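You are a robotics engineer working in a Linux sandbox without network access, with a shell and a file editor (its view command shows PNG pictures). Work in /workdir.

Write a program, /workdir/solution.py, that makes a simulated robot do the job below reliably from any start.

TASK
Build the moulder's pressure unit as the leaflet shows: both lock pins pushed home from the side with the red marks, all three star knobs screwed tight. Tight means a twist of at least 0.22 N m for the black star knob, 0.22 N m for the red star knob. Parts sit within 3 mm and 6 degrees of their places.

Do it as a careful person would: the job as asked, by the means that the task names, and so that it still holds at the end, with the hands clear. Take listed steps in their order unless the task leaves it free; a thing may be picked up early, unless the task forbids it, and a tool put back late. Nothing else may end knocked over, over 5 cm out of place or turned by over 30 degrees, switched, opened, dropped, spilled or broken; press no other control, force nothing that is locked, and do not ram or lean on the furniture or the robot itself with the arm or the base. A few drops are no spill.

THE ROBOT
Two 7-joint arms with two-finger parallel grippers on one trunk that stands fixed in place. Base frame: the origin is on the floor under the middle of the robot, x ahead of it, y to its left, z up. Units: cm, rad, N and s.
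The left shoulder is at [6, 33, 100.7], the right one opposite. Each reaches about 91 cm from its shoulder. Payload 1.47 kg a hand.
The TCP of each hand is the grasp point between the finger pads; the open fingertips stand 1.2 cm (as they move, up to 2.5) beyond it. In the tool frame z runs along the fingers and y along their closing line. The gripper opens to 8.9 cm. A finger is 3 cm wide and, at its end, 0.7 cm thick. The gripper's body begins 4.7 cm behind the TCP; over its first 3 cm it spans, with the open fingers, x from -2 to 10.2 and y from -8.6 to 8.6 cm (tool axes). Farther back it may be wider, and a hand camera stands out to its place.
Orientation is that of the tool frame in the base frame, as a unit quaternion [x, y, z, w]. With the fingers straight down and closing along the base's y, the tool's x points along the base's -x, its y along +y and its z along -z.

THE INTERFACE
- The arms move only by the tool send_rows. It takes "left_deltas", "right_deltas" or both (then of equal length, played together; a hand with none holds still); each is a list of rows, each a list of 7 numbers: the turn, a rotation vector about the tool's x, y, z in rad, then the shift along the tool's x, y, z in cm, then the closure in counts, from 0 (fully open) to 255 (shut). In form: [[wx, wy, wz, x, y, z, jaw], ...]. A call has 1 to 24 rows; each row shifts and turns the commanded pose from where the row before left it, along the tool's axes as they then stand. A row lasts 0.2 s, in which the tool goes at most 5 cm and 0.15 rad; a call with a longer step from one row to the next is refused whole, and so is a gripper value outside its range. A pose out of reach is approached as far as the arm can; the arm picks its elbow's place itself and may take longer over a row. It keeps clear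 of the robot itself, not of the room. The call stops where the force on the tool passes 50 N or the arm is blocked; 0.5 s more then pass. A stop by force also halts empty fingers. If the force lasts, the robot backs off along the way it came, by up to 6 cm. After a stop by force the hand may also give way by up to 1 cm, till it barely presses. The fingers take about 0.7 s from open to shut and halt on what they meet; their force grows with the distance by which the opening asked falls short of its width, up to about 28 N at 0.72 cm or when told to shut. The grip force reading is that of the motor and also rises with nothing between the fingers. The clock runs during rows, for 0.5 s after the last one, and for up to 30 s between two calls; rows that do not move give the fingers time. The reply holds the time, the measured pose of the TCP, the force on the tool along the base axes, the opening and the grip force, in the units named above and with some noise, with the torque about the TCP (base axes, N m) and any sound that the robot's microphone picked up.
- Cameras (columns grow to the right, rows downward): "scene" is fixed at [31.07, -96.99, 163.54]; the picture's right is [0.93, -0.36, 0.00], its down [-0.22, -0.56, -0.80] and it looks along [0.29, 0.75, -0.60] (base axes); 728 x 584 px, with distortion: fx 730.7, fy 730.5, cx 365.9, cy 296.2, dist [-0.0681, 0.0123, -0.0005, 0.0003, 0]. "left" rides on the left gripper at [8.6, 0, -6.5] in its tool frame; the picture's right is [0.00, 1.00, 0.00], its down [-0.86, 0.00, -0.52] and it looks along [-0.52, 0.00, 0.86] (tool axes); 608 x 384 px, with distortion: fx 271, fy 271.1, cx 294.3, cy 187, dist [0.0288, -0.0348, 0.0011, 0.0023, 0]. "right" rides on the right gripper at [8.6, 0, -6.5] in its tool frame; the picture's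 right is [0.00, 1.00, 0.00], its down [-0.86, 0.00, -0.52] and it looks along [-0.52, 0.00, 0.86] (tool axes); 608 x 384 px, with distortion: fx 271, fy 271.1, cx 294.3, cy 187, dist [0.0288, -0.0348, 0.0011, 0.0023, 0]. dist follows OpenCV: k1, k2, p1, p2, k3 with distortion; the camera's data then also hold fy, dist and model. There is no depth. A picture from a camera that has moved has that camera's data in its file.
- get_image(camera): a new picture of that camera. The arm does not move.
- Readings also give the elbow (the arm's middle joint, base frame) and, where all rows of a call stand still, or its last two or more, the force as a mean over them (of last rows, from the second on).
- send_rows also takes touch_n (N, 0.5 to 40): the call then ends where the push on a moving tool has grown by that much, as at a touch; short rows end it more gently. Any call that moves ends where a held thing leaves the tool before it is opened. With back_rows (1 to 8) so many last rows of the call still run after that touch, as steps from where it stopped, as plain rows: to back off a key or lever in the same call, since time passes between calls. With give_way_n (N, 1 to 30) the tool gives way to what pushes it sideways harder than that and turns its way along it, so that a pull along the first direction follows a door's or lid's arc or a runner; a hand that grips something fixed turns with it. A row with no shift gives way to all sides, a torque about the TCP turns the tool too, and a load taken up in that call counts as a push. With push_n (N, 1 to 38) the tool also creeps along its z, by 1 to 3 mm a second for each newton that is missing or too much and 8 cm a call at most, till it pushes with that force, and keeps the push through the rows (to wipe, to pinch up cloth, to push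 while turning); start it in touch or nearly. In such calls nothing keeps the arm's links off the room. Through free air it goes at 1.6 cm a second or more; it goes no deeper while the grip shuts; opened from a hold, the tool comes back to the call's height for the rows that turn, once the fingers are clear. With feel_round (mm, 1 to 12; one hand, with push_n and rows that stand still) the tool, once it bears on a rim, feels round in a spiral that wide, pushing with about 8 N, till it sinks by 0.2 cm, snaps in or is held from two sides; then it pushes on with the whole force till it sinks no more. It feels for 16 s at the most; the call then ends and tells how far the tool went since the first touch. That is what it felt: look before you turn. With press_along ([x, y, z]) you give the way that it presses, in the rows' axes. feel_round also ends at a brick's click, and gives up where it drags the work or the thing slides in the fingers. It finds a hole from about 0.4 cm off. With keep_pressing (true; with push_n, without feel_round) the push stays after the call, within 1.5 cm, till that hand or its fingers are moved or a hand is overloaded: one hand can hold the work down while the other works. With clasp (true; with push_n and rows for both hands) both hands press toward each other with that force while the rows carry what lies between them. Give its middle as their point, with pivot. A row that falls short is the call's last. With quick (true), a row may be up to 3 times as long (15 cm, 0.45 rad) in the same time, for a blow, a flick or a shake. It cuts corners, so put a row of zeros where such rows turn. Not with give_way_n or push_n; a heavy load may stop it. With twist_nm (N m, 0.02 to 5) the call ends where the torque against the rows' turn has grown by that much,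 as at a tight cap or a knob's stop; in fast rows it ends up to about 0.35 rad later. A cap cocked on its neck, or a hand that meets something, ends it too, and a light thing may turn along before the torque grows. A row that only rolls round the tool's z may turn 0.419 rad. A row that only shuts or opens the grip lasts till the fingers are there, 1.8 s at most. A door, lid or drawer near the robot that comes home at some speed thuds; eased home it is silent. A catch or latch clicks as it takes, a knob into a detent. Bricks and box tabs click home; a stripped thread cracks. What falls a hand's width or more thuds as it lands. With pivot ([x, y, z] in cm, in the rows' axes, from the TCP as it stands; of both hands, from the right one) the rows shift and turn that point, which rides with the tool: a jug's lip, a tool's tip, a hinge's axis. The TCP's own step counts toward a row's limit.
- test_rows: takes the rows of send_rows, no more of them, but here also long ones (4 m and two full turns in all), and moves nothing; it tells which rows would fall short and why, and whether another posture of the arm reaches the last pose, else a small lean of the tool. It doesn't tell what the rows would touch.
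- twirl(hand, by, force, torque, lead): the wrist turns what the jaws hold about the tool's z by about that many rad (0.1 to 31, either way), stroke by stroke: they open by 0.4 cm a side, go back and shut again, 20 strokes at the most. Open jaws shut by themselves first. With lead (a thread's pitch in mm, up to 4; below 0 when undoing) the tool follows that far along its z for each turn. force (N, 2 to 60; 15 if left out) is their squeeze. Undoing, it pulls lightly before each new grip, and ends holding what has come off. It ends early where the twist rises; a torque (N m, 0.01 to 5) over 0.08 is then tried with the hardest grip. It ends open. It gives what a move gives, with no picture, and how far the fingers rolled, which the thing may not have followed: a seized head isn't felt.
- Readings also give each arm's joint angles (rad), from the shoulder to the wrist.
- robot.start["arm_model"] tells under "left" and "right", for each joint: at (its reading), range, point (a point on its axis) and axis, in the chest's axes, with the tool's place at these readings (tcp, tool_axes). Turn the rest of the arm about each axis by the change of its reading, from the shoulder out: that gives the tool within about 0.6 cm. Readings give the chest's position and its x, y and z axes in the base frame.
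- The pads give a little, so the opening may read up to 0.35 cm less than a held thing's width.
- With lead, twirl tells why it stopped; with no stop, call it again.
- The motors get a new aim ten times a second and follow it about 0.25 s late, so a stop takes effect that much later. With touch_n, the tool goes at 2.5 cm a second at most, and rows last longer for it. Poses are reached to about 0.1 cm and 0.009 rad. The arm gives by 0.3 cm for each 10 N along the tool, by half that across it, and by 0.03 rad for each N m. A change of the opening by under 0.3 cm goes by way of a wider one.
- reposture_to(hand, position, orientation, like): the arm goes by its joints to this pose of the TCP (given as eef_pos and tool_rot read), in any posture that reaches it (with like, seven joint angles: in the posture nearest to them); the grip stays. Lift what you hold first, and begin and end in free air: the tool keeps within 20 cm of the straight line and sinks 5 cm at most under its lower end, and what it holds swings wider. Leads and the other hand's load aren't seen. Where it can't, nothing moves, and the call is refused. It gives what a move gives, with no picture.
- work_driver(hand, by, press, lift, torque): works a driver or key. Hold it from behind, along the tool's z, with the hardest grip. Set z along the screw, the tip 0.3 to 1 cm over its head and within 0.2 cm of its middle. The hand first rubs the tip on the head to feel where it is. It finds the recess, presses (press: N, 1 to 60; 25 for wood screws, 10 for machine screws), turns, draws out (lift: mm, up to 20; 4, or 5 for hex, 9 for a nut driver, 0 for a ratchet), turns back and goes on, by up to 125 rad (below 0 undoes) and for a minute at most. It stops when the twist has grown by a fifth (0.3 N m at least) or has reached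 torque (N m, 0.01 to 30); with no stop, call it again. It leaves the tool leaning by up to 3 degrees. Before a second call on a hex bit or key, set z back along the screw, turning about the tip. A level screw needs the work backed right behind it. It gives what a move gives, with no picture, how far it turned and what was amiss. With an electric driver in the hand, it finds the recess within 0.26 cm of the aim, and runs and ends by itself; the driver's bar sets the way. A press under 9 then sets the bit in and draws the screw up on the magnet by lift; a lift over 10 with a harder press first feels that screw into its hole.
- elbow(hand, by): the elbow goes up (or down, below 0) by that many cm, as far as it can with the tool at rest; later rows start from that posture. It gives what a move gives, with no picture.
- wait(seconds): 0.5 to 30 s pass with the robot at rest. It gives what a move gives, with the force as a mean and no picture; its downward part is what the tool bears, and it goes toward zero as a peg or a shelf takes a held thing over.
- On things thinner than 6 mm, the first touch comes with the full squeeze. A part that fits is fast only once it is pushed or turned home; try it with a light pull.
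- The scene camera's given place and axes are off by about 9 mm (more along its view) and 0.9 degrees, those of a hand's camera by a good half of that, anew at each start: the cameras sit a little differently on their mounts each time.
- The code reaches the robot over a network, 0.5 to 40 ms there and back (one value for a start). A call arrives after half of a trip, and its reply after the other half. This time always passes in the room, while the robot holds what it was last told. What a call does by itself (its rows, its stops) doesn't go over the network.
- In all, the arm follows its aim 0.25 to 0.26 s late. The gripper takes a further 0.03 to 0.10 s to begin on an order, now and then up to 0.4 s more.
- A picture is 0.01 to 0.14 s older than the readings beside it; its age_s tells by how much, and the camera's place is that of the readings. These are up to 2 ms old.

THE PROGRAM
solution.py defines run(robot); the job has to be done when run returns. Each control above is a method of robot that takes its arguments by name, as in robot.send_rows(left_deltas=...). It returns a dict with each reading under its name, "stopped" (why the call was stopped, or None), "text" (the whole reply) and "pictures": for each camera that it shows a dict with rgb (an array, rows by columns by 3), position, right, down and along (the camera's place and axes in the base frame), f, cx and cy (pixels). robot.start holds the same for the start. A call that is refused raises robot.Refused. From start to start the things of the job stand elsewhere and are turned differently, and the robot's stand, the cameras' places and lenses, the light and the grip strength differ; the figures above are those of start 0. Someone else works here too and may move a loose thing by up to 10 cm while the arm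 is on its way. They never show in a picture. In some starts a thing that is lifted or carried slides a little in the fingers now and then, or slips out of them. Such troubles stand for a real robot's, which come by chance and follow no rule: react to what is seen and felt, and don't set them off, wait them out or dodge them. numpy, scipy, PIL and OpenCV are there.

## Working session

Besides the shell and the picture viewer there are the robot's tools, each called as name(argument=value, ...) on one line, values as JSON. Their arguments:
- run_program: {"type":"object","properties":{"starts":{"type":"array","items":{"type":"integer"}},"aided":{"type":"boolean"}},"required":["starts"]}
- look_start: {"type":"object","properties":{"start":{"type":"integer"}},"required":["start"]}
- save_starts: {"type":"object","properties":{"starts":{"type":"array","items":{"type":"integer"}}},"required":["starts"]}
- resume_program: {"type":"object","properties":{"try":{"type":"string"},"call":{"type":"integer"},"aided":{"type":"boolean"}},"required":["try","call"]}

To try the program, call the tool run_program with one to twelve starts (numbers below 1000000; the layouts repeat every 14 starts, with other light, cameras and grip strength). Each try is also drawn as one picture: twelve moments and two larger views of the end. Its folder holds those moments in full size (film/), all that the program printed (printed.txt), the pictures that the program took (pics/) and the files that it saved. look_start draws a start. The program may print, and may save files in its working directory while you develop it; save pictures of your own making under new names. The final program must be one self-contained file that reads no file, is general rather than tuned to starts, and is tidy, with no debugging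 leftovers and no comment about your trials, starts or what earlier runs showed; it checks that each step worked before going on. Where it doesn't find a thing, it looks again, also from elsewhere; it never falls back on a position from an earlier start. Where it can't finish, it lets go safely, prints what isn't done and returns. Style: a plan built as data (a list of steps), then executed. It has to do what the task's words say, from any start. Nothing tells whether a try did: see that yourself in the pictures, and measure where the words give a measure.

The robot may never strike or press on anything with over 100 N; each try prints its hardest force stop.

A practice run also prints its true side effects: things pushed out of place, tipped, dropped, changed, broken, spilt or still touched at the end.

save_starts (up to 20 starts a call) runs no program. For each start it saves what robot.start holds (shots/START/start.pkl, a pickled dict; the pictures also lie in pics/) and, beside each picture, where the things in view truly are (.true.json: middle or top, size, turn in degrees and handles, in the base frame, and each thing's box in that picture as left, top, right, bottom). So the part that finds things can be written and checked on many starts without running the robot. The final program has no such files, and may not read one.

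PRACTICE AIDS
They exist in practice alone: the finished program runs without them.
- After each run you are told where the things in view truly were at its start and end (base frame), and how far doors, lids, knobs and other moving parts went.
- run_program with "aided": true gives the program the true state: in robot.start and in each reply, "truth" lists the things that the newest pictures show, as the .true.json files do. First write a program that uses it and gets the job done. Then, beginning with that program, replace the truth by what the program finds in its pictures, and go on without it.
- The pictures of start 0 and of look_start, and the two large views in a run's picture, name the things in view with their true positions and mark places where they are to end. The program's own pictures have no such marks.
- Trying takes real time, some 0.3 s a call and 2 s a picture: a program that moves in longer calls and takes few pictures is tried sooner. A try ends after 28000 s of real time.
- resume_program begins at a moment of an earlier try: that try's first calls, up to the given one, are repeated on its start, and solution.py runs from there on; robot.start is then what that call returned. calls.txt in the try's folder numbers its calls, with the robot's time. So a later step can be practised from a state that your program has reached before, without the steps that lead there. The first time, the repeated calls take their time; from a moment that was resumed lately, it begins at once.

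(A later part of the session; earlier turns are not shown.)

View /workdir/tmp/a.png

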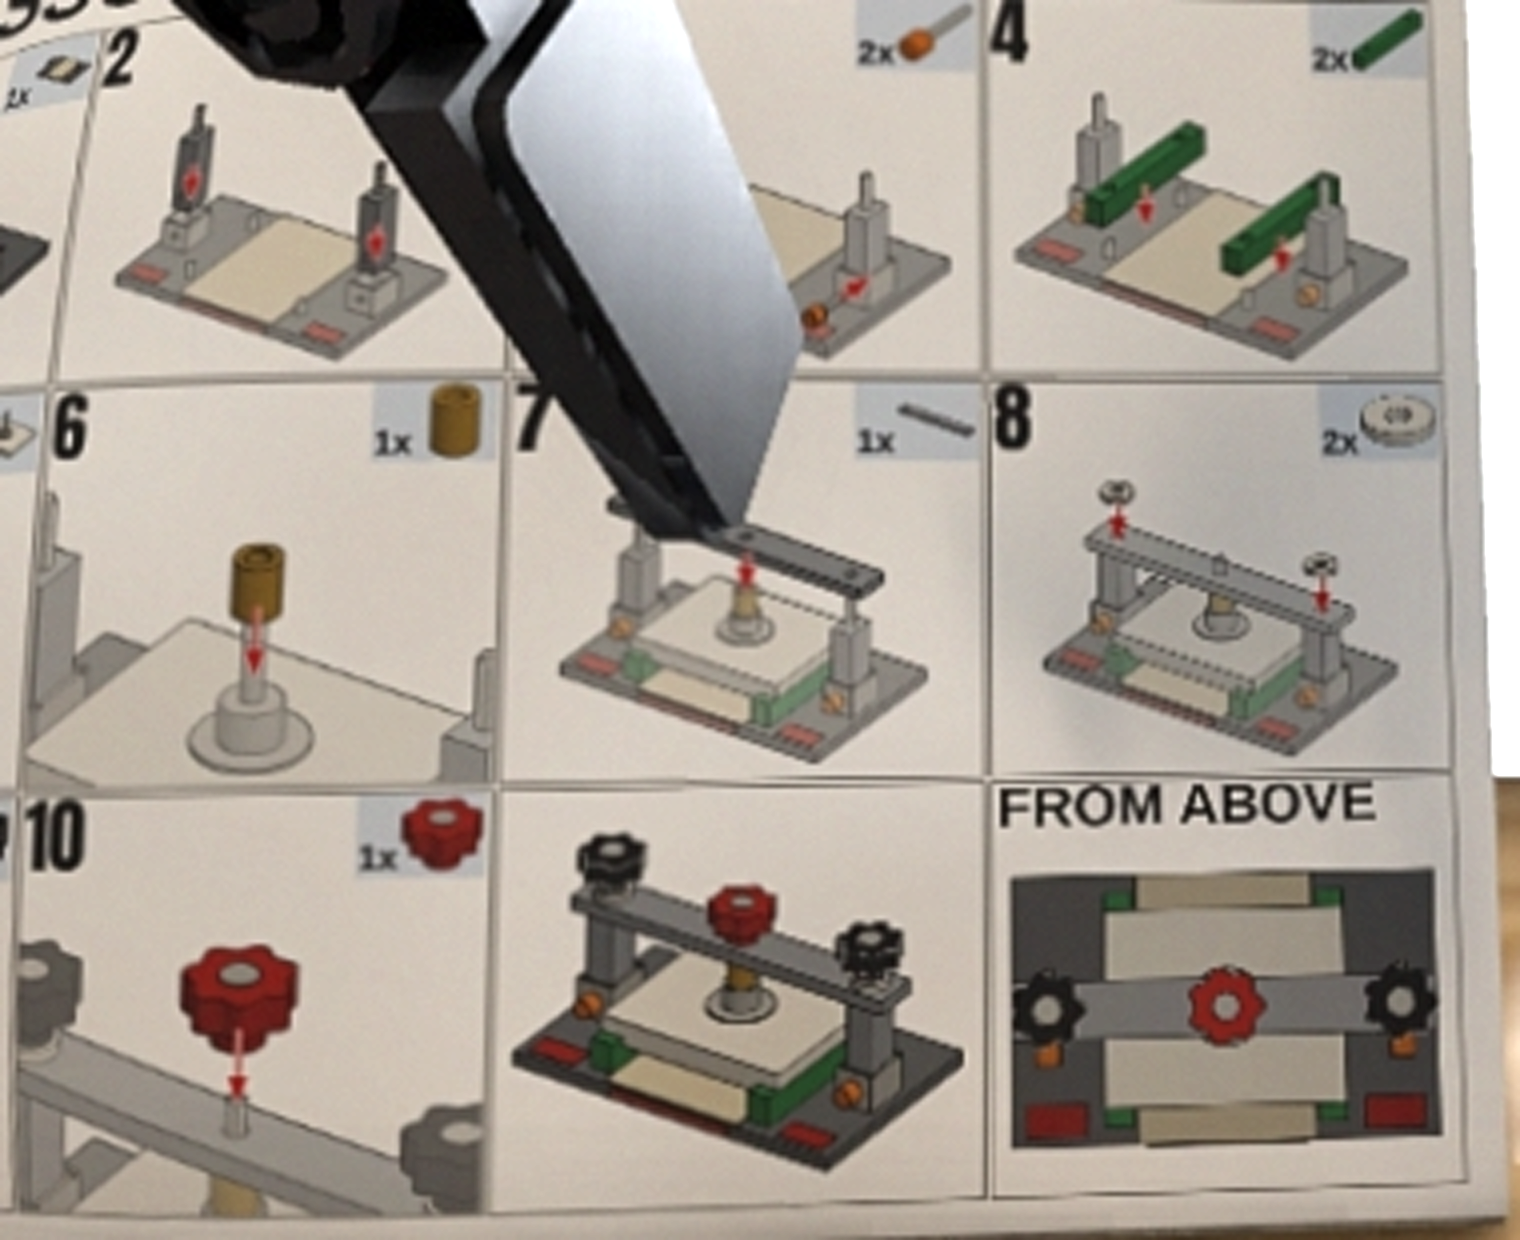

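View /workdir/tmp/b.png

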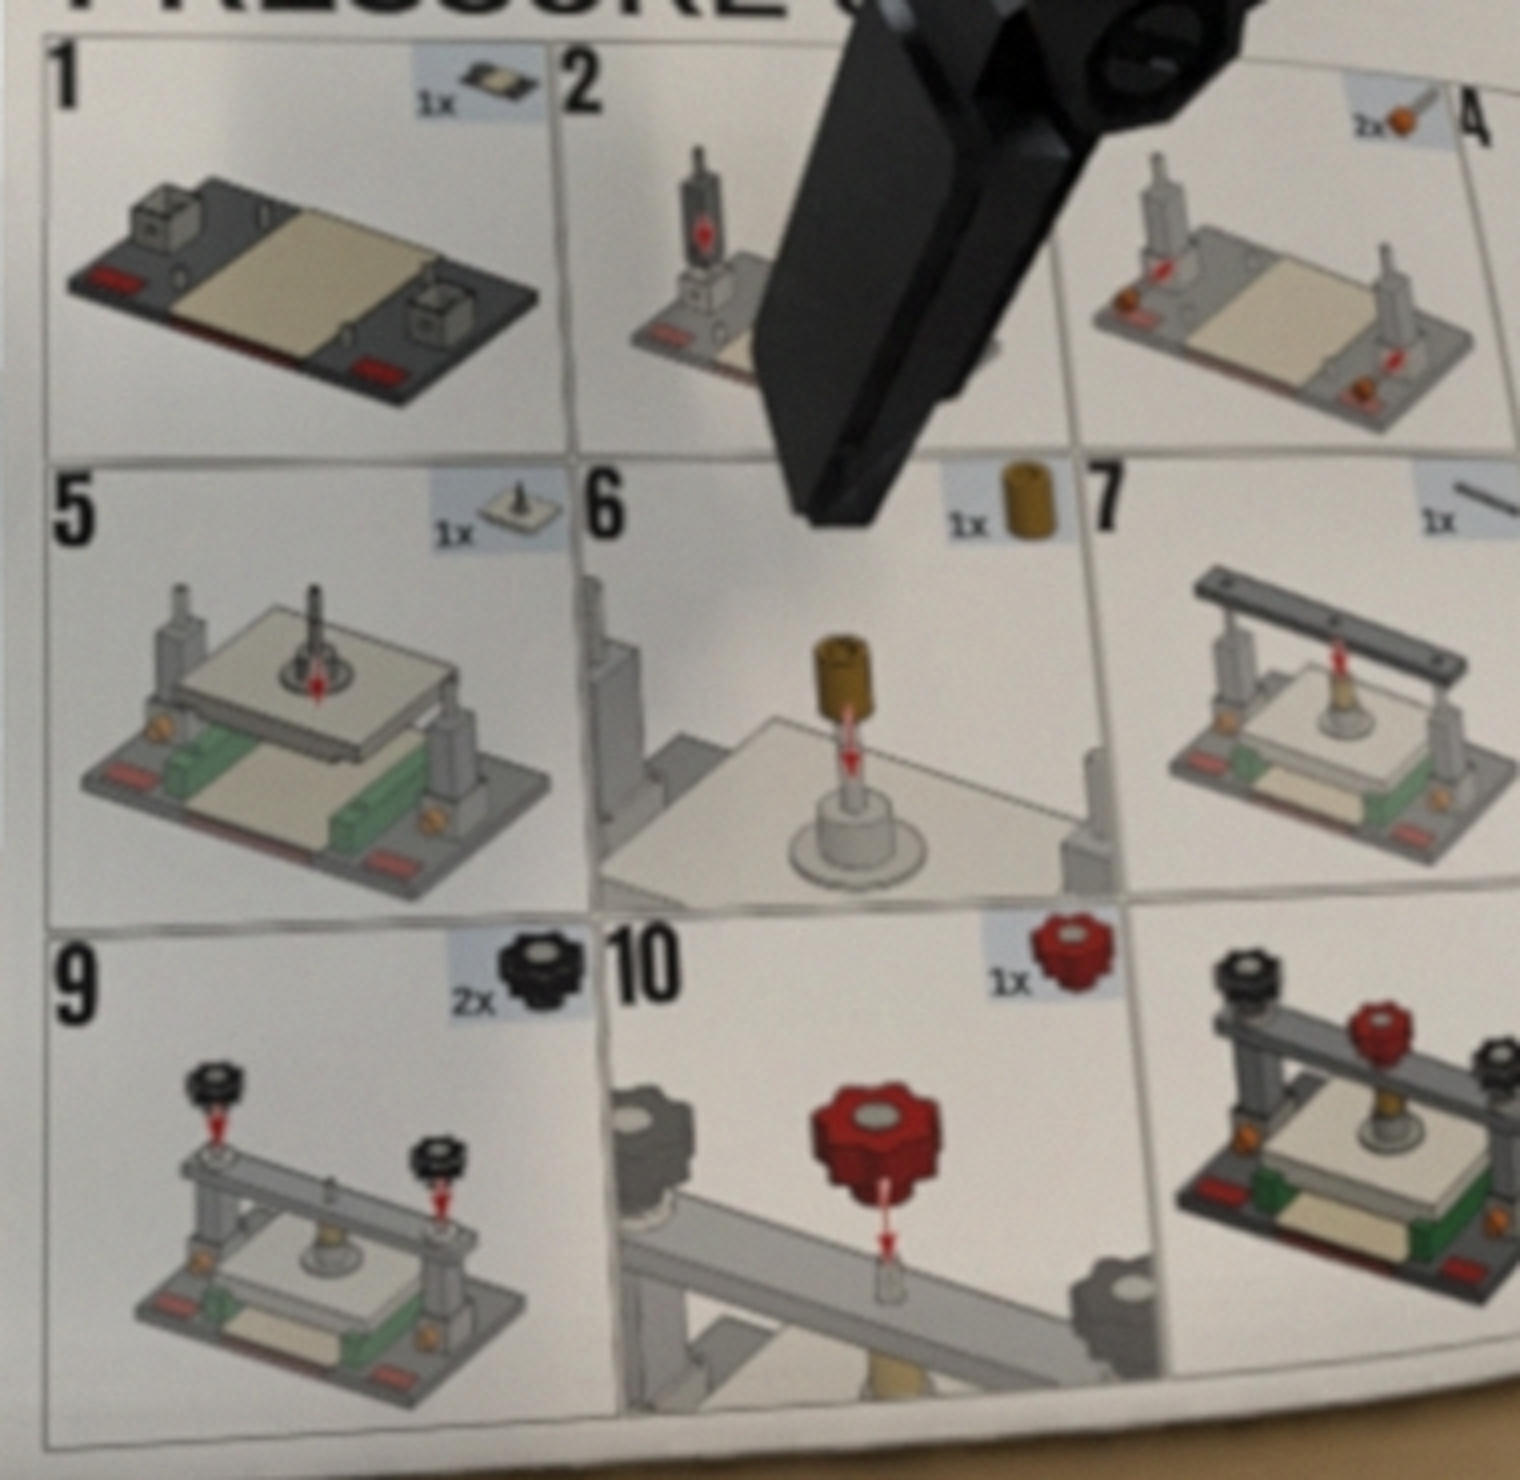

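```bash
cd /workdir; mkdir -p src
cat > src/a_geom.py <<'E'
import itertools
from dataclasses import dataclass, field

import cv2
import numpy as np
from scipy import ndimage
from scipy.spatial.transform import Rotation

# ---------------------------------------------------------------- geometry

X, Y, Z = np.eye(3)


def unit(v):
    v = np.asarray(v, float)
    return v / np.maximum(np.linalg.norm(v, axis=-1, keepdims=True), 1e-12)


def pose(position=(0, 0, 0), rotation=None):
    T = np.eye(4)
    T[:3, 3] = position
    if rotation is not None:
        T[:3, :3] = rotation
    return T


def shift(x=0.0, y=0.0, z=0.0):
    return pose((x, y, z))


def rotation(vector):
    return Rotation.from_rotvec(vector).as_matrix()


def turn(axis, degrees):
    return pose(rotation=rotation(unit(axis) * np.radians(degrees)))


def rotation_vector(R):
    return Rotation.from_matrix(R).as_rotvec()


def inverse(T):
    out = np.zeros_like(T)
    out[..., :3, :3] = np.swapaxes(T[..., :3, :3], -1, -2)
    out[..., :3, 3] = -np.einsum("...ij,...j->...i", out[..., :3, :3], T[..., :3, 3])
    out[..., 3, 3] = 1
    return out


def apply(T, points):
    return np.asarray(points, float) @ T[:3, :3].T + T[:3, 3]


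def moved(T, offset):
    return pose(offset) @ T


def nudge(step):
    """The pose of a small step: a rotation vector, then a shift."""
    return pose(step[3:], rotation(step[:3]))


def step_of(T):
    return np.r_[rotation_vector(T[:3, :3]), T[:3, 3]]


def frame(position, z, y):
    """The pose with the given z axis whose y axis is nearest to y."""
    z = unit(z)
    x = unit(np.cross(y, z))
    return pose(position, np.column_stack([x, np.cross(z, x), z]))


def angle_between(a, b):
    return np.degrees(np.arccos(np.clip(np.sum(unit(a) * unit(b), axis=-1), -1, 1)))


def heading(degrees):
    return np.array([np.cos(np.radians(degrees)), np.sin(np.radians(degrees)), 0.0])


def yaw_of(T):
    return np.degrees(np.arctan2(T[1, 0], T[0, 0]))


def gap(A, B):
    """Distance (cm) and angle (degrees) between two poses."""
    step = step_of(inverse(A) @ B)
    return np.linalg.norm(step[3:]), np.degrees(np.linalg.norm(step[:3]))


def blend(A, B, share):
    R = A[:3, :3] @ rotation(share * rotation_vector(A[:3, :3].T @ B[:3, :3]))
    return pose(A[:3, 3] + share * (B[:3, 3] - A[:3, 3]), R)


def skew(v):
    return np.cross(np.eye(3), v)

E
cat > tmp/kin0.py <<'E'
exec(open('/workdir/src/a_geom.py').read())
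class Kin:
    def __init__(s, model, chest):
        s.at=np.array(model['at']); s.lim=np.array(model['range'])
        s.pt=np.array(model['point'])+chest; s.ax=unit(model['axis'])
        s.home=pose(np.array(model['tcp'])+chest, Rotation.from_matrix(np.array(model['tool_axes']).T).as_matrix())
        s.K=np.array([skew(a) for a in s.ax]); s.K2=s.K@s.K
    def fk(s,q):
        q=np.atleast_2d(q); n=len(q); d=q-s.at
        R=np.tile(np.eye(3),(n,1,1)); t=np.zeros((n,3)); P=np.empty((n,7,3)); A=np.empty((n,7,3))
        for j in range(7):
            P[:,j]=R@s.pt[j]+t; A[:,j]=R@s.ax[j]
            R=R@(np.eye(3)+np.sin(d[:,j])[:,None,None]*s.K[j]+(1-np.cos(d[:,j]))[:,None,None]*s.K2[j])
            t=P[:,j]-R@s.pt[j]
        T=np.tile(np.eye(4),(n,1,1)); T[:,:3,:3]=R; T[:,:3,3]=t
        return T@s.home,P,A
E
python3 - <<'E'
exec(open('/workdir/tmp/kin0.py').read())
import pickle
np.set_printoptions(precision=3,suppress=True)
for st in (0,5,12):
  d=pickle.load(open(f'shots/{st}/start.pkl','rb'))
  for h in ('left','right'):
    k=Kin(d['arm_model'][h],np.array(d['chest position']))
    T,P,A=k.fk(np.zeros(7)); print(h,d[h+'_joint angles']); 
    if st==0: print(T[0]);print(np.hstack([P[0],A[0]]))
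E
```

```text
left [0.895, -0.314, -0.232, 1.946, -0.072, 1.501, -2.463]
[[ -1.     -0.      0.     -4.075]
 [  0.     -1.     -0.     33.015]
 [  0.     -0.      1.    188.932]
 [  0.      0.      0.      1.   ]]
[[  6.01   33.01  100.71    0.      0.     -1.   ]
 [  6.01   33.01  100.71   -0.      1.      0.   ]
 [  6.009  33.006 130.008  -0.     -0.     -1.   ]
 [ 11.268  33.007 130.01    0.      1.      0.   ]
 [  3.529  33.01  164.251  -0.     -0.     -1.   ]
 [  3.529  33.01  164.251   0.      1.      0.   ]
 [ -4.073  33.012 173.952  -0.      0.     -1.   ]]
right [1.415, -0.543, -0.831, 2.11, -0.396, 1.429, -2.419]
[[ -1.     -0.     -0.     -4.083]
 [  0.     -1.      0.    -32.979]
 [ -0.      0.      1.    188.939]
 [  0.      0.      0.      1.   ]]
[[  6.01  -32.99  100.71    0.      0.      1.   ]
 [  6.01  -32.99  100.71   -0.      1.      0.   ]
 [  6.011 -32.992 130.014  -0.      0.      1.   ]
 [ 11.264 -32.993 130.014   0.      1.     -0.   ]
 [  3.52  -32.991 164.265  -0.      0.      1.   ]
 [  3.52  -32.991 164.265   0.      1.     -0.   ]
 [ -4.079 -32.986 173.959  -0.      0.      1.   ]]
left [0.654, -0.374, -0.264, 2.091, -0.096, 1.414, -2.719]
right [-0.494, 0.145, -0.267, 1.801, 0.04, 1.201, 2.368]
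left [0.909, -0.337, -0.251, 2.028, -0.084, 1.442, -2.459]
right [1.777, -0.541, -1.496, 1.833, -0.55, 1.384, -2.735]
```

```bash
cd /workdir; cat >> tmp/kin0.py <<'E'
    def ik(s,T,seed=None,it=40):
        T=np.asarray(T).reshape(-1,4,4); n=len(T)
        if seed is None:
            rel=T[:,:3,3]-12*T[:,:3,2]-s.pt[0]; b=np.arctan2(rel[:,1],rel[:,0])
            q=np.tile([0,0.4,0,1.4,0,1.3,0.],(n,1)); q[:,0]=b*s.fk(np.zeros(7))[2][0,0,2]
            F,P,A=s.fk(q)
            xa=F[:,:3,0]; ax=A[:,6]
            xt=Rotation.align_vectors  
            sw=Rotation.from_rotvec(unit(np.cross(T[:,:3,2],F[:,:3,2]))*np.radians(angle_between(T[:,:3,2],F[:,:3,2]))[:,None]).apply(T[:,:3,0])
            q[:,6]=np.clip(np.arctan2(np.sum(np.cross(xa,sw)*ax,1),np.sum(xa*sw,1)),-2.9,2.9)
        else: q=np.tile(seed,(n,1)).astype(float)
        lo=s.lim[:,0]+0.1; hi=s.lim[:,1]-0.1; lo[3]=0.55
        for i in range(it):
            F,P,A=s.fk(q)
            e=np.hstack([20*Rotation.from_matrix(T[:,:3,:3]@F[:,:3,:3].transpose(0,2,1)).as_rotvec(),T[:,:3,3]-F[:,:3,3]])
            J=np.concatenate([20*A,np.cross(A,F[:,None,:3,3]-P)],2).transpose(0,2,1)
            dq=(J.transpose(0,2,1)@np.linalg.solve(J@J.transpose(0,2,1)+4*np.eye(6),e[...,None]))[...,0]
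            dq/=np.maximum(1,np.abs(dq).max(1,keepdims=True)/0.4)
            q=np.clip(q+dq,lo,hi)
        return q,np.linalg.norm(e,axis=1)
class Dev:
    def __init__(s,robot):
        s.robot=robot; s.r=robot.start
        import pickle
        am=robot.start.get('arm_model') or pickle.load(open('/workdir/shots/0/start.pkl','rb'))['arm_model']
        s.k={h:Kin(am[h],np.array([0,0,100.7])) for h in('left','right')}; s.jaw={'left':0,'right':0}; s.pics=[]
    def T(s,h): return pose(s.r[h+'_eef_pos'],Rotation.from_quat(s.r[h+'_tool_rot']).as_matrix())
    def rows(s,h,Ts,jaw=None,lin=4.5,ang=0.14,**kw):
        if jaw is not None: s.jaw[h]=jaw
        c=s.T(h); rows=[]
        for T in Ts:
            d,a=gap(c,T); n=int(max(1,np.ceil(d/lin),np.ceil(np.radians(a)/ang))); c0=c
            for i in range(1,n+1):
                nx=blend(c0,T,i/n); rows.append([*map(float,step_of(inverse(c)@nx)),s.jaw[h]]); c=nx
        for i in range(0,len(rows),24):
            s.r=s.robot.send_rows(**{h+'_deltas':rows[i:i+24]},**kw)
            if s.r['stopped']: print('  stopped',s.r['stopped']); break
        return s.r
    def go(s,h,T):
        k=s.k[h]; q0=np.array(s.r[h+'_joint angles']); q,e=k.ik(T)
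        if e[0]>0.3: print('no ik',h,T[:3,3].round(1),e); return False
        n=int(np.ceil(np.abs(q[0]-q0).max()/0.12))+1
        F=k.fk(q0+np.linspace(0,1,n+1)[1:,None]*(q[0]-q0))[0]; F[-1]=T
        s.rows(h,F)
        d,a=gap(s.T(h),T)
        if d>0.15 or a>0.5: s.rows(h,[T])
        print('go',h,T[:3,3].round(1),'err %.2f %.2f'%(d,a),'q',q[0].round(2),s.r[h+'_joint angles']); return True
    def view(s,target,dist,elev,az,flip=False):
        along=-(np.cos(np.radians(elev))*heading(az)+np.sin(np.radians(elev))*Z)
        right=np.cross(heading(az),Z)*(-1 if flip else 1)
        down=np.cross(along,right)
        C=pose(np.array(target)-dist*along,np.column_stack([right,down,along]))
        M=pose([8.6,0,-6.5],np.column_stack([Y,unit([-.855,0,-.518]),unit([-.518,0,.855])]))
        return C@inverse(M)
    def snap(s,h,tag=''):
        r=s.robot.get_image(camera=h); p=dict(r['pictures'][h]); p['cam']=h; p['tag']=tag
        for g in('left','right'): p['T'+g]=s.T(g); p['open'+g]=s.r[g+'_opening']
        p['truth']=r.get('truth'); s.pics.append(p); return r
    def save(s):
        import pickle; pickle.dump(s.pics,open('pics.pkl','wb'))
E
cat > solution.py <<'E'
exec(open('/workdir/tmp/kin0.py').read())
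def run(robot):
    d=Dev(robot)
    print(robot.start['truth'])
    down=lambda p,yaw:frame(p,-Z,heading(yaw))
    def orbit(h,t,dist,views,tag):
        for el,az,flip in views:
            T=d.view(t,dist,el,az,flip)
            q,e=d.k[h].ik(T)
            if e[0]>0.3: print('skip',tag,el,az,flip); continue
            up=moved(T,(0,0,max(0,95-T[2,3])))
            if d.k[h].ik(up)[1][0]>0.3: up=moved(up,(-6,0,0))
            if d.go(h,up):
                d.rows(h,[T]); r=d.snap(h,f'{tag} {el} {az} {flip}'); d.rows(h,[up])
    d.go('left',down([35,45,105],90))
    orbit('right',[60,-17.7,82],20,[(80,180,False),(45,180,False),(20,180,False),(40,-90,False),(45,-45,True),(60,-135,True)],'upright')
    orbit('right',[61,-29.5,76],17,[(88,180,False),(50,180,False),(45,-90,False),(40,-90,True)],'pins')
    orbit('right',[59.5,-40.3,75.5],16,[(88,180,False),(45,180,False),(25,-135,True)],'knob')
    orbit('right',[81,-25,76],17,[(75,180,True),(45,200,False),(40,-110,True)],'washer')
    orbit('right',[65.4,-4,77],20,[(85,180,False),(75,-90,False),(50,160,False)],'bed')
    print(d.snap('scene')['text'])
    d.go('right',down([35,-45,105],90))
    orbit('left',[65.4,4.5,77],26,[(88,180,False),(55,180,False),(70,90,False),(75,150,True)],'bed')
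    orbit('left',[65.4,13,77],17,[(88,180,False),(40,180,False)],'bedL')
    orbit('left',[63.5,26,79],21,[(88,180,False),(50,180,False),(15,180,True),(30,120,True)],'plate')
    orbit('left',[63.3,51.4,75],18,[(88,180,False),(45,180,False),(45,90,True)],'guide')
    orbit('left',[81.5,8,77],20,[(60,150,False),(80,150,True)],'bar')
    d.save()
E
```

```text
(no output)
```

run_program(starts=[1], aided=true)

```text
start 1: the program ran to its end; ended at 278 s after 140 calls; force stops 1, the hardest at 50 N; side effects: none; picture: runs/003_start1/film.png
truly, at the start (base frame, cm): moulder bed middle [65.4, 4.5, 77.0], turned -90.0 degrees; side guide middle [76.9, 24.7, 76.1], turned 10.0 degrees; bridge upright middle [59.5, -14.5, 80.2], turned -90.0 degrees; lock pin middle [60.9, -27.0, 76.3], turned -90.0 degrees; nylon washer middle [80.5, -15.5, 75.9], turned -90.0 degrees; side guide middle [63.3, 51.4, 75.1], turned -119.0 degrees; bridge upright middle [59.5, -21.0, 80.2], turned -90.0 degrees; lock pin middle [60.9, -32.0, 76.3], turned -90.0 degrees; nylon washer middle [80.5, -22.0, 75.9], turned -90.0 degrees; pressure plate middle [63.5, 26.0, 79.2], turned -90.0 degrees; gap sleeve middle [83.4, -28.9, 76.1], turned -44.0 degrees; bridge bar middle [81.5, 4.5, 76.5], turned -90.0 degrees; black star knob middle [59.5, -40.3, 75.3], turned 138.0 degrees; black star knob middle [75.1, -28.9, 76.3], turned 120.0 degrees; red star knob middle [74.0, -15.7, 76.3], turned 90.0 degrees; blue parts board middle [69.5, 4.5, 75.2], turned -90.0 degrees
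truly, at the end (base frame, cm): moulder bed middle [65.4, 4.5, 77.0], turned -90.0 degrees; side guide middle [76.9, 24.7, 76.1], turned 10.0 degrees; bridge upright middle [59.5, -14.5, 80.2], turned -90.0 degrees; lock pin middle [60.9, -27.0, 76.3], turned -90.0 degrees; nylon washer middle [80.5, -15.5, 75.9], turned -90.0 degrees; side guide middle [63.3, 51.4, 75.1], turned -119.0 degrees; bridge upright middle [59.5, -21.0, 80.2], turned -90.0 degrees; lock pin middle [60.9, -32.0, 76.3], turned -90.0 degrees; nylon washer middle [80.5, -22.0, 75.9], turned -90.0 degrees; pressure plate middle [63.5, 26.0, 79.2], turned -90.0 degrees; gap sleeve middle [83.4, -28.9, 76.1], turned -44.0 degrees; bridge bar middle [81.5, 4.5, 76.5], turned -90.0 degrees; black star knob middle [59.5, -40.3, 75.3], turned 138.0 degrees; black star knob middle [76.3, -27.0, 76.6], turned 119.0 degrees; red star knob middle [74.0, -15.7, 76.3], turned 90.0 degrees; blue parts board middle [69.5, 4.5, 75.2], turned -90.0 degrees
11 0.18 q [-0.88  0.41  0.11  2.24  1.61  1.62 -2.65] [-0.26, 0.469, -0.559, 2.246, 1.752, 1.868, -2.625]
  stopped stopped in row 5 (right hand): the force on the tool passed its limit at 50 N (the readings are from after the stop); the commanded pose is now the measured one
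go right [ 75.3 -25.   95. ] err 0.26 0.25 q [ 0.31  0.44 -0.23  1.91 -0.26  0.    0.4 ] [0.885, 0.618, -0.787, 1.801, 1.145, 0.175, -0.7]
go right [ 79.  -25.7  95. ] err 0.19 0.16 q [0.07 0.83 0.02 0.94 0.05 1.14 2.86] [0.522, 1.054, -1.07, 0.895, 1.004, 1.351, 2.543]
go right [ 78.3 -32.4  95. ] err 0.37 0.38 q [-0.54  1.03  0.42  1.1   1.13  1.3  -2.03] [-0.188, 1.009, -0.264, 1.087, 1.641, 1.588, -2.072]
skip bed 85 180 False
go right [59.4 -2.7 95. ] err 0.07 0.26 q [ 0.63  0.68 -0.04  1.13 -0.21  1.5   2.2 ] [1.185, 0.958, -1.136, 1.105, 0.567, 1.588, 1.81]
go right [62.2 -2.8 95. ] err 0.13 0.14 q [ 0.55  0.52 -0.03  1.42 -0.11  1.11 -2.22] [0.768, 0.541, -0.321, 1.412, 0.054, 1.112, -2.314]
taken
go right [ 35. -45. 105.] err 0.37 0.34 q [-0.39 -0.57  0.    2.32 -0.    1.39  2.75] [0.089, -0.609, -0.354, 2.309, -0.208, 1.422, 2.971]
skip bed 88 180 False
go left [59.5  4.5 95. ] err 0.10 0.35 q [ 0.51  0.43 -0.01  1.53 -0.03  1.12 -2.63] [0.112, 0.482, 0.497, 1.517, -0.278, 1.154, -2.484]
go left [65.4  6.2 95. ] err 0.19 0.24 q [ 0.5   0.8  -0.03  0.92 -0.15  1.51  2.07] [0.653, 0.813, -0.332, 0.934, 0.065, 1.501, 1.972]
go left [58.5  8.5 95. ] err 0.10 0.46 q [-0.29  0.14  0.84  2.35  0.66 -0.15 -0.72] [-0.054, 0.131, 0.637, 2.293, 0.979, -0.112, -0.99]
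skip bedL 88 180 False
go left [62.6 13.  95. ] err 0.23 0.33 q [ 0.41  0.25 -0.04  1.88 -0.16  0.71 -2.66] [-0.033, 0.272, 0.438, 1.878, -0.344, 0.735, -2.548]
skip plate 88 180 False
go left [53.5 26.  95. ] err 0.19 0.44 q [ 0.16 -0.05 -0.01  2.19 -0.03  0.85 -2.95] [-0.234, -0.051, 0.387, 2.187, -0.009, 0.853, -2.986]
go left [45.9 26.  95. ] err 0.09 0.20 q [-1.68 -1.38  2.32  2.84  0.99 -1.56  1.16] [-1.628, -1.431, 2.299, 2.847, 0.997, -1.504, 1.203]
go left [57.7 36.  95. ] err 0.06 0.50 q [-0.72  0.43  0.17  2.14  1.51  1.55 -2.56] [-0.49, 0.426, -0.075, 2.133, 1.567, 1.63, -2.555]
skip guide 88 180 False
go left [60.5 51.4 95. ] err 0.31 0.22 q [-0.37  0.21  0.02  1.9   0.11  0.81  2.73] [0.262, 0.258, -0.663, 1.899, 0.333, 0.833, 2.571]
skip guide 45 90 True
skip bar 60 150 False
go left [76.6 10.8 95. ] err 0.30 0.14 q [ 0.15  0.57  0.18  1.63  0.29  0.26 -0.51] [0.019, 0.585, 0.323, 1.634, 0.063, 0.25, -0.349]
```

```bash
cd /workdir; head -c 5000 runs/003_start1/printed.txt | tail -c 3200 | cut -c1-170; head -c 400 runs/003_start1/printed.txt; cat > tmp/sheet.py <<'E'
import sys,pickle,cv2,numpy as np
P=pickle.load(open(sys.argv[1],'rb'))
idx=eval(sys.argv[2]) if len(sys.argv)>2 else range(len(P))
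ims=[]
for i in idx:
    p=P[i]; im=cv2.resize(p['rgb'][...,::-1],(608,384)).copy(); cv2.putText(im,f"{i} {p['tag']}",(5,20),0,0.6,(0,255,255),2); ims.append(im)
while len(ims)%3: ims.append(ims[0]*0)
cv2.imwrite('tmp/a.png',np.vstack([np.hstack(ims[i:i+3]) for i in range(0,len(ims),3)]))
print(len(P))
E
python3 tmp/sheet.py runs/003_start1/pics.pkl 'range(15)'
```

```text
.9, 76.3], 'size': [4.2, 4.1, 2.7], 'yaw': 120.0, 'tilt': 0, 'foot_top_z': [75.0, 77.7]}, {'name': 'red star knob', 'centre': [74.0, -15.7, 76.3], 'size': [4.2, 4.1, 2.7]
go left [ 35.  45. 105.] err 0.12 0.20 q [-0.39 -0.57  0.    2.32 -0.    1.39  2.75] [-0.682, -0.583, 0.22, 2.318, 0.126, 1.396, 2.625]
go right [ 62.2 -17.7  95. ] err 0.26 0.16 q [ 0.22  0.81  0.02  0.88  0.07  1.81 -2.9 ] [0.461, 0.864, -0.506, 0.859, 0.405, 1.864, -3.056]
go right [ 55.8 -17.7  95. ] err 0.26 0.33 q [ 0.34  0.03 -0.02  2.12 -0.11  0.76 -2.75] [0.929, 0.038, -0.611, 2.128, -0.079, 0.75, -2.772]
go right [ 52.  -17.7  95. ] err 0.18 0.38 q [ 0.15 -0.21  0.15  2.55 -0.84  0.21 -2.06] [0.827, -0.223, -0.518, 2.513, -1.094, 0.323, -1.887]
go right [ 60.  -22.8  95. ] err 0.18 0.43 q [-0.01  0.26  0.08  1.8   0.35  1.09  1.48] [0.562, 0.304, -0.564, 1.78, 0.543, 1.155, 1.358]
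skip upright 45 -45 True
go right [ 54.  -23.7  95. ] err 0.17 0.26 q [ 0.09 -0.15 -0.1   2.52  1.74  0.67 -2.25] [0.435, -0.161, -0.428, 2.519, 1.71, 0.632, -2.248]
skip pins 88 180 False
no ik right [ 53.6 -29.5  95. ] [1.83402884]
go right [ 61.  -31.6  95. ] err 0.16 0.16 q [-0.12  0.29  0.06  1.73  0.25  1.15  1.4 ] [0.492, 0.354, -0.653, 1.719, 0.483, 1.213, 1.246]
go right [ 61.  -37.4  95. ] err 0.40 0.36 q [-0.69  0.8   0.26  1.42  0.99  1.78 -2.26] [-0.531, 0.789, 0.019, 1.412, 1.117, 1.874, -2.302]
go right [ 57.3 -40.3  95. ] err 0.22 0.16 q [ 0.02  0.66 -0.21  1.16  0.04  1.84  2.95] [0.456, 0.909, -1.072, 1.119, 0.534, 1.957, 2.642]
go right [ 58.1 -40.3  95. ] err 0.19 0.43 q [-0.15  0.05 -0.    2.11  0.05  0.75  2.95] [1.244, 0.531, -1.555, 2.066, 0.747, 0.939, 2.48]
go right [ 54.5 -45.3  95. ] err 0.11 0.18 q [-0.88  0.41  0.11  2.24  1.61  1.62 -2.65] [-0.26, 0.469, -0.559, 2.246, 1.752, 1.868, -2.625]
  stopped stopped in row 5 (right hand): the force on the tool passed its limit at 50 N (the readings are from after the stop); the commanded pose is now the measured one
go right [ 75.3 -25.   95. ] err 0.26 0.25 q [ 0.31  0.44 -0.23  1.91 -0.26  0.    0.4 ] [0.885, 0.618, -0.787, 1.801, 1.145, 0.175, -0.7]
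go right [ 79.  -25.7  95. ] err 0.19 0.16 q [0.07 0.83 0.02 0.94 0.05 1.14 2.86] [0.522, 1.054, -1.07, 0.895, 1.004, 1.351, 2.543]
go right [ 78.3 -32.4  95. ] err 0.37 0.38 q [-0.54  1.03  0.42  1.1   1.13  1.3  -2.03] [-0.188, 1.009, -0.264, 1.087, 1.641, 1.588, -2.072]
skip bed 85 180 False
go right [59.4 -2.7 95. ] err 0.07 0.26 q [ 0.63  0.68 -0.04  1.13 -0.21  1.5   2.2 ] [1.185, 0.958, -1.136, 1.105, 0.567, 1.588, 1.81]
go right [62.2 -2.8 95. ] err 0.13 0.14 q [ 0.55  0.52 -0.03  1.42 -0.11  1.11 -2.22] [0.768, 0.541, -0.321, 1.412, 0.054, 1.112, -2.314]
taken
go right [ 35. -45. 105.] err 0.37 0.34 q [-0.39 -0.57  0.    2.32 -0.    1.39  2.75] [0.089, -0.609, -0.354, 2.309, -0.208, 1.422, 2.971]
skip bed 88 180 False
go left [59.5  4.5 95. ] err 0.10 0.35 q [ 0.51  0.43 -0.01  1.53 -0.03  1.12 -2.63] [0.112, 0.482, 0.497, 1.517, -0.278, 1.154, -2.484]
go left [65.4  6.
[{'name': 'moulder bed', 'centre': [65.4, 4.5, 77.0], 'size': [24.0, 15.1, 4.0], 'yaw': -90.0, 'tilt': 0, 'foot_top_z': [75.0, 79.0]}, {'name': 'side guide', 'centre': [76.9, 24.7, 76.1], 'size': [1.6, 13.0, 2.2], 'yaw': 10.0, 'tilt': 0, 'foot_top_z': [75.0, 77.2]}, {'name': 'bridge upright', 'centre': [59.5, -14.5, 80.2], 'size': [1.8, 2.6, 10.5], 'yaw': -90.0, 'tilt': 0, 'foot_top_z': [75.0, 85.25
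```

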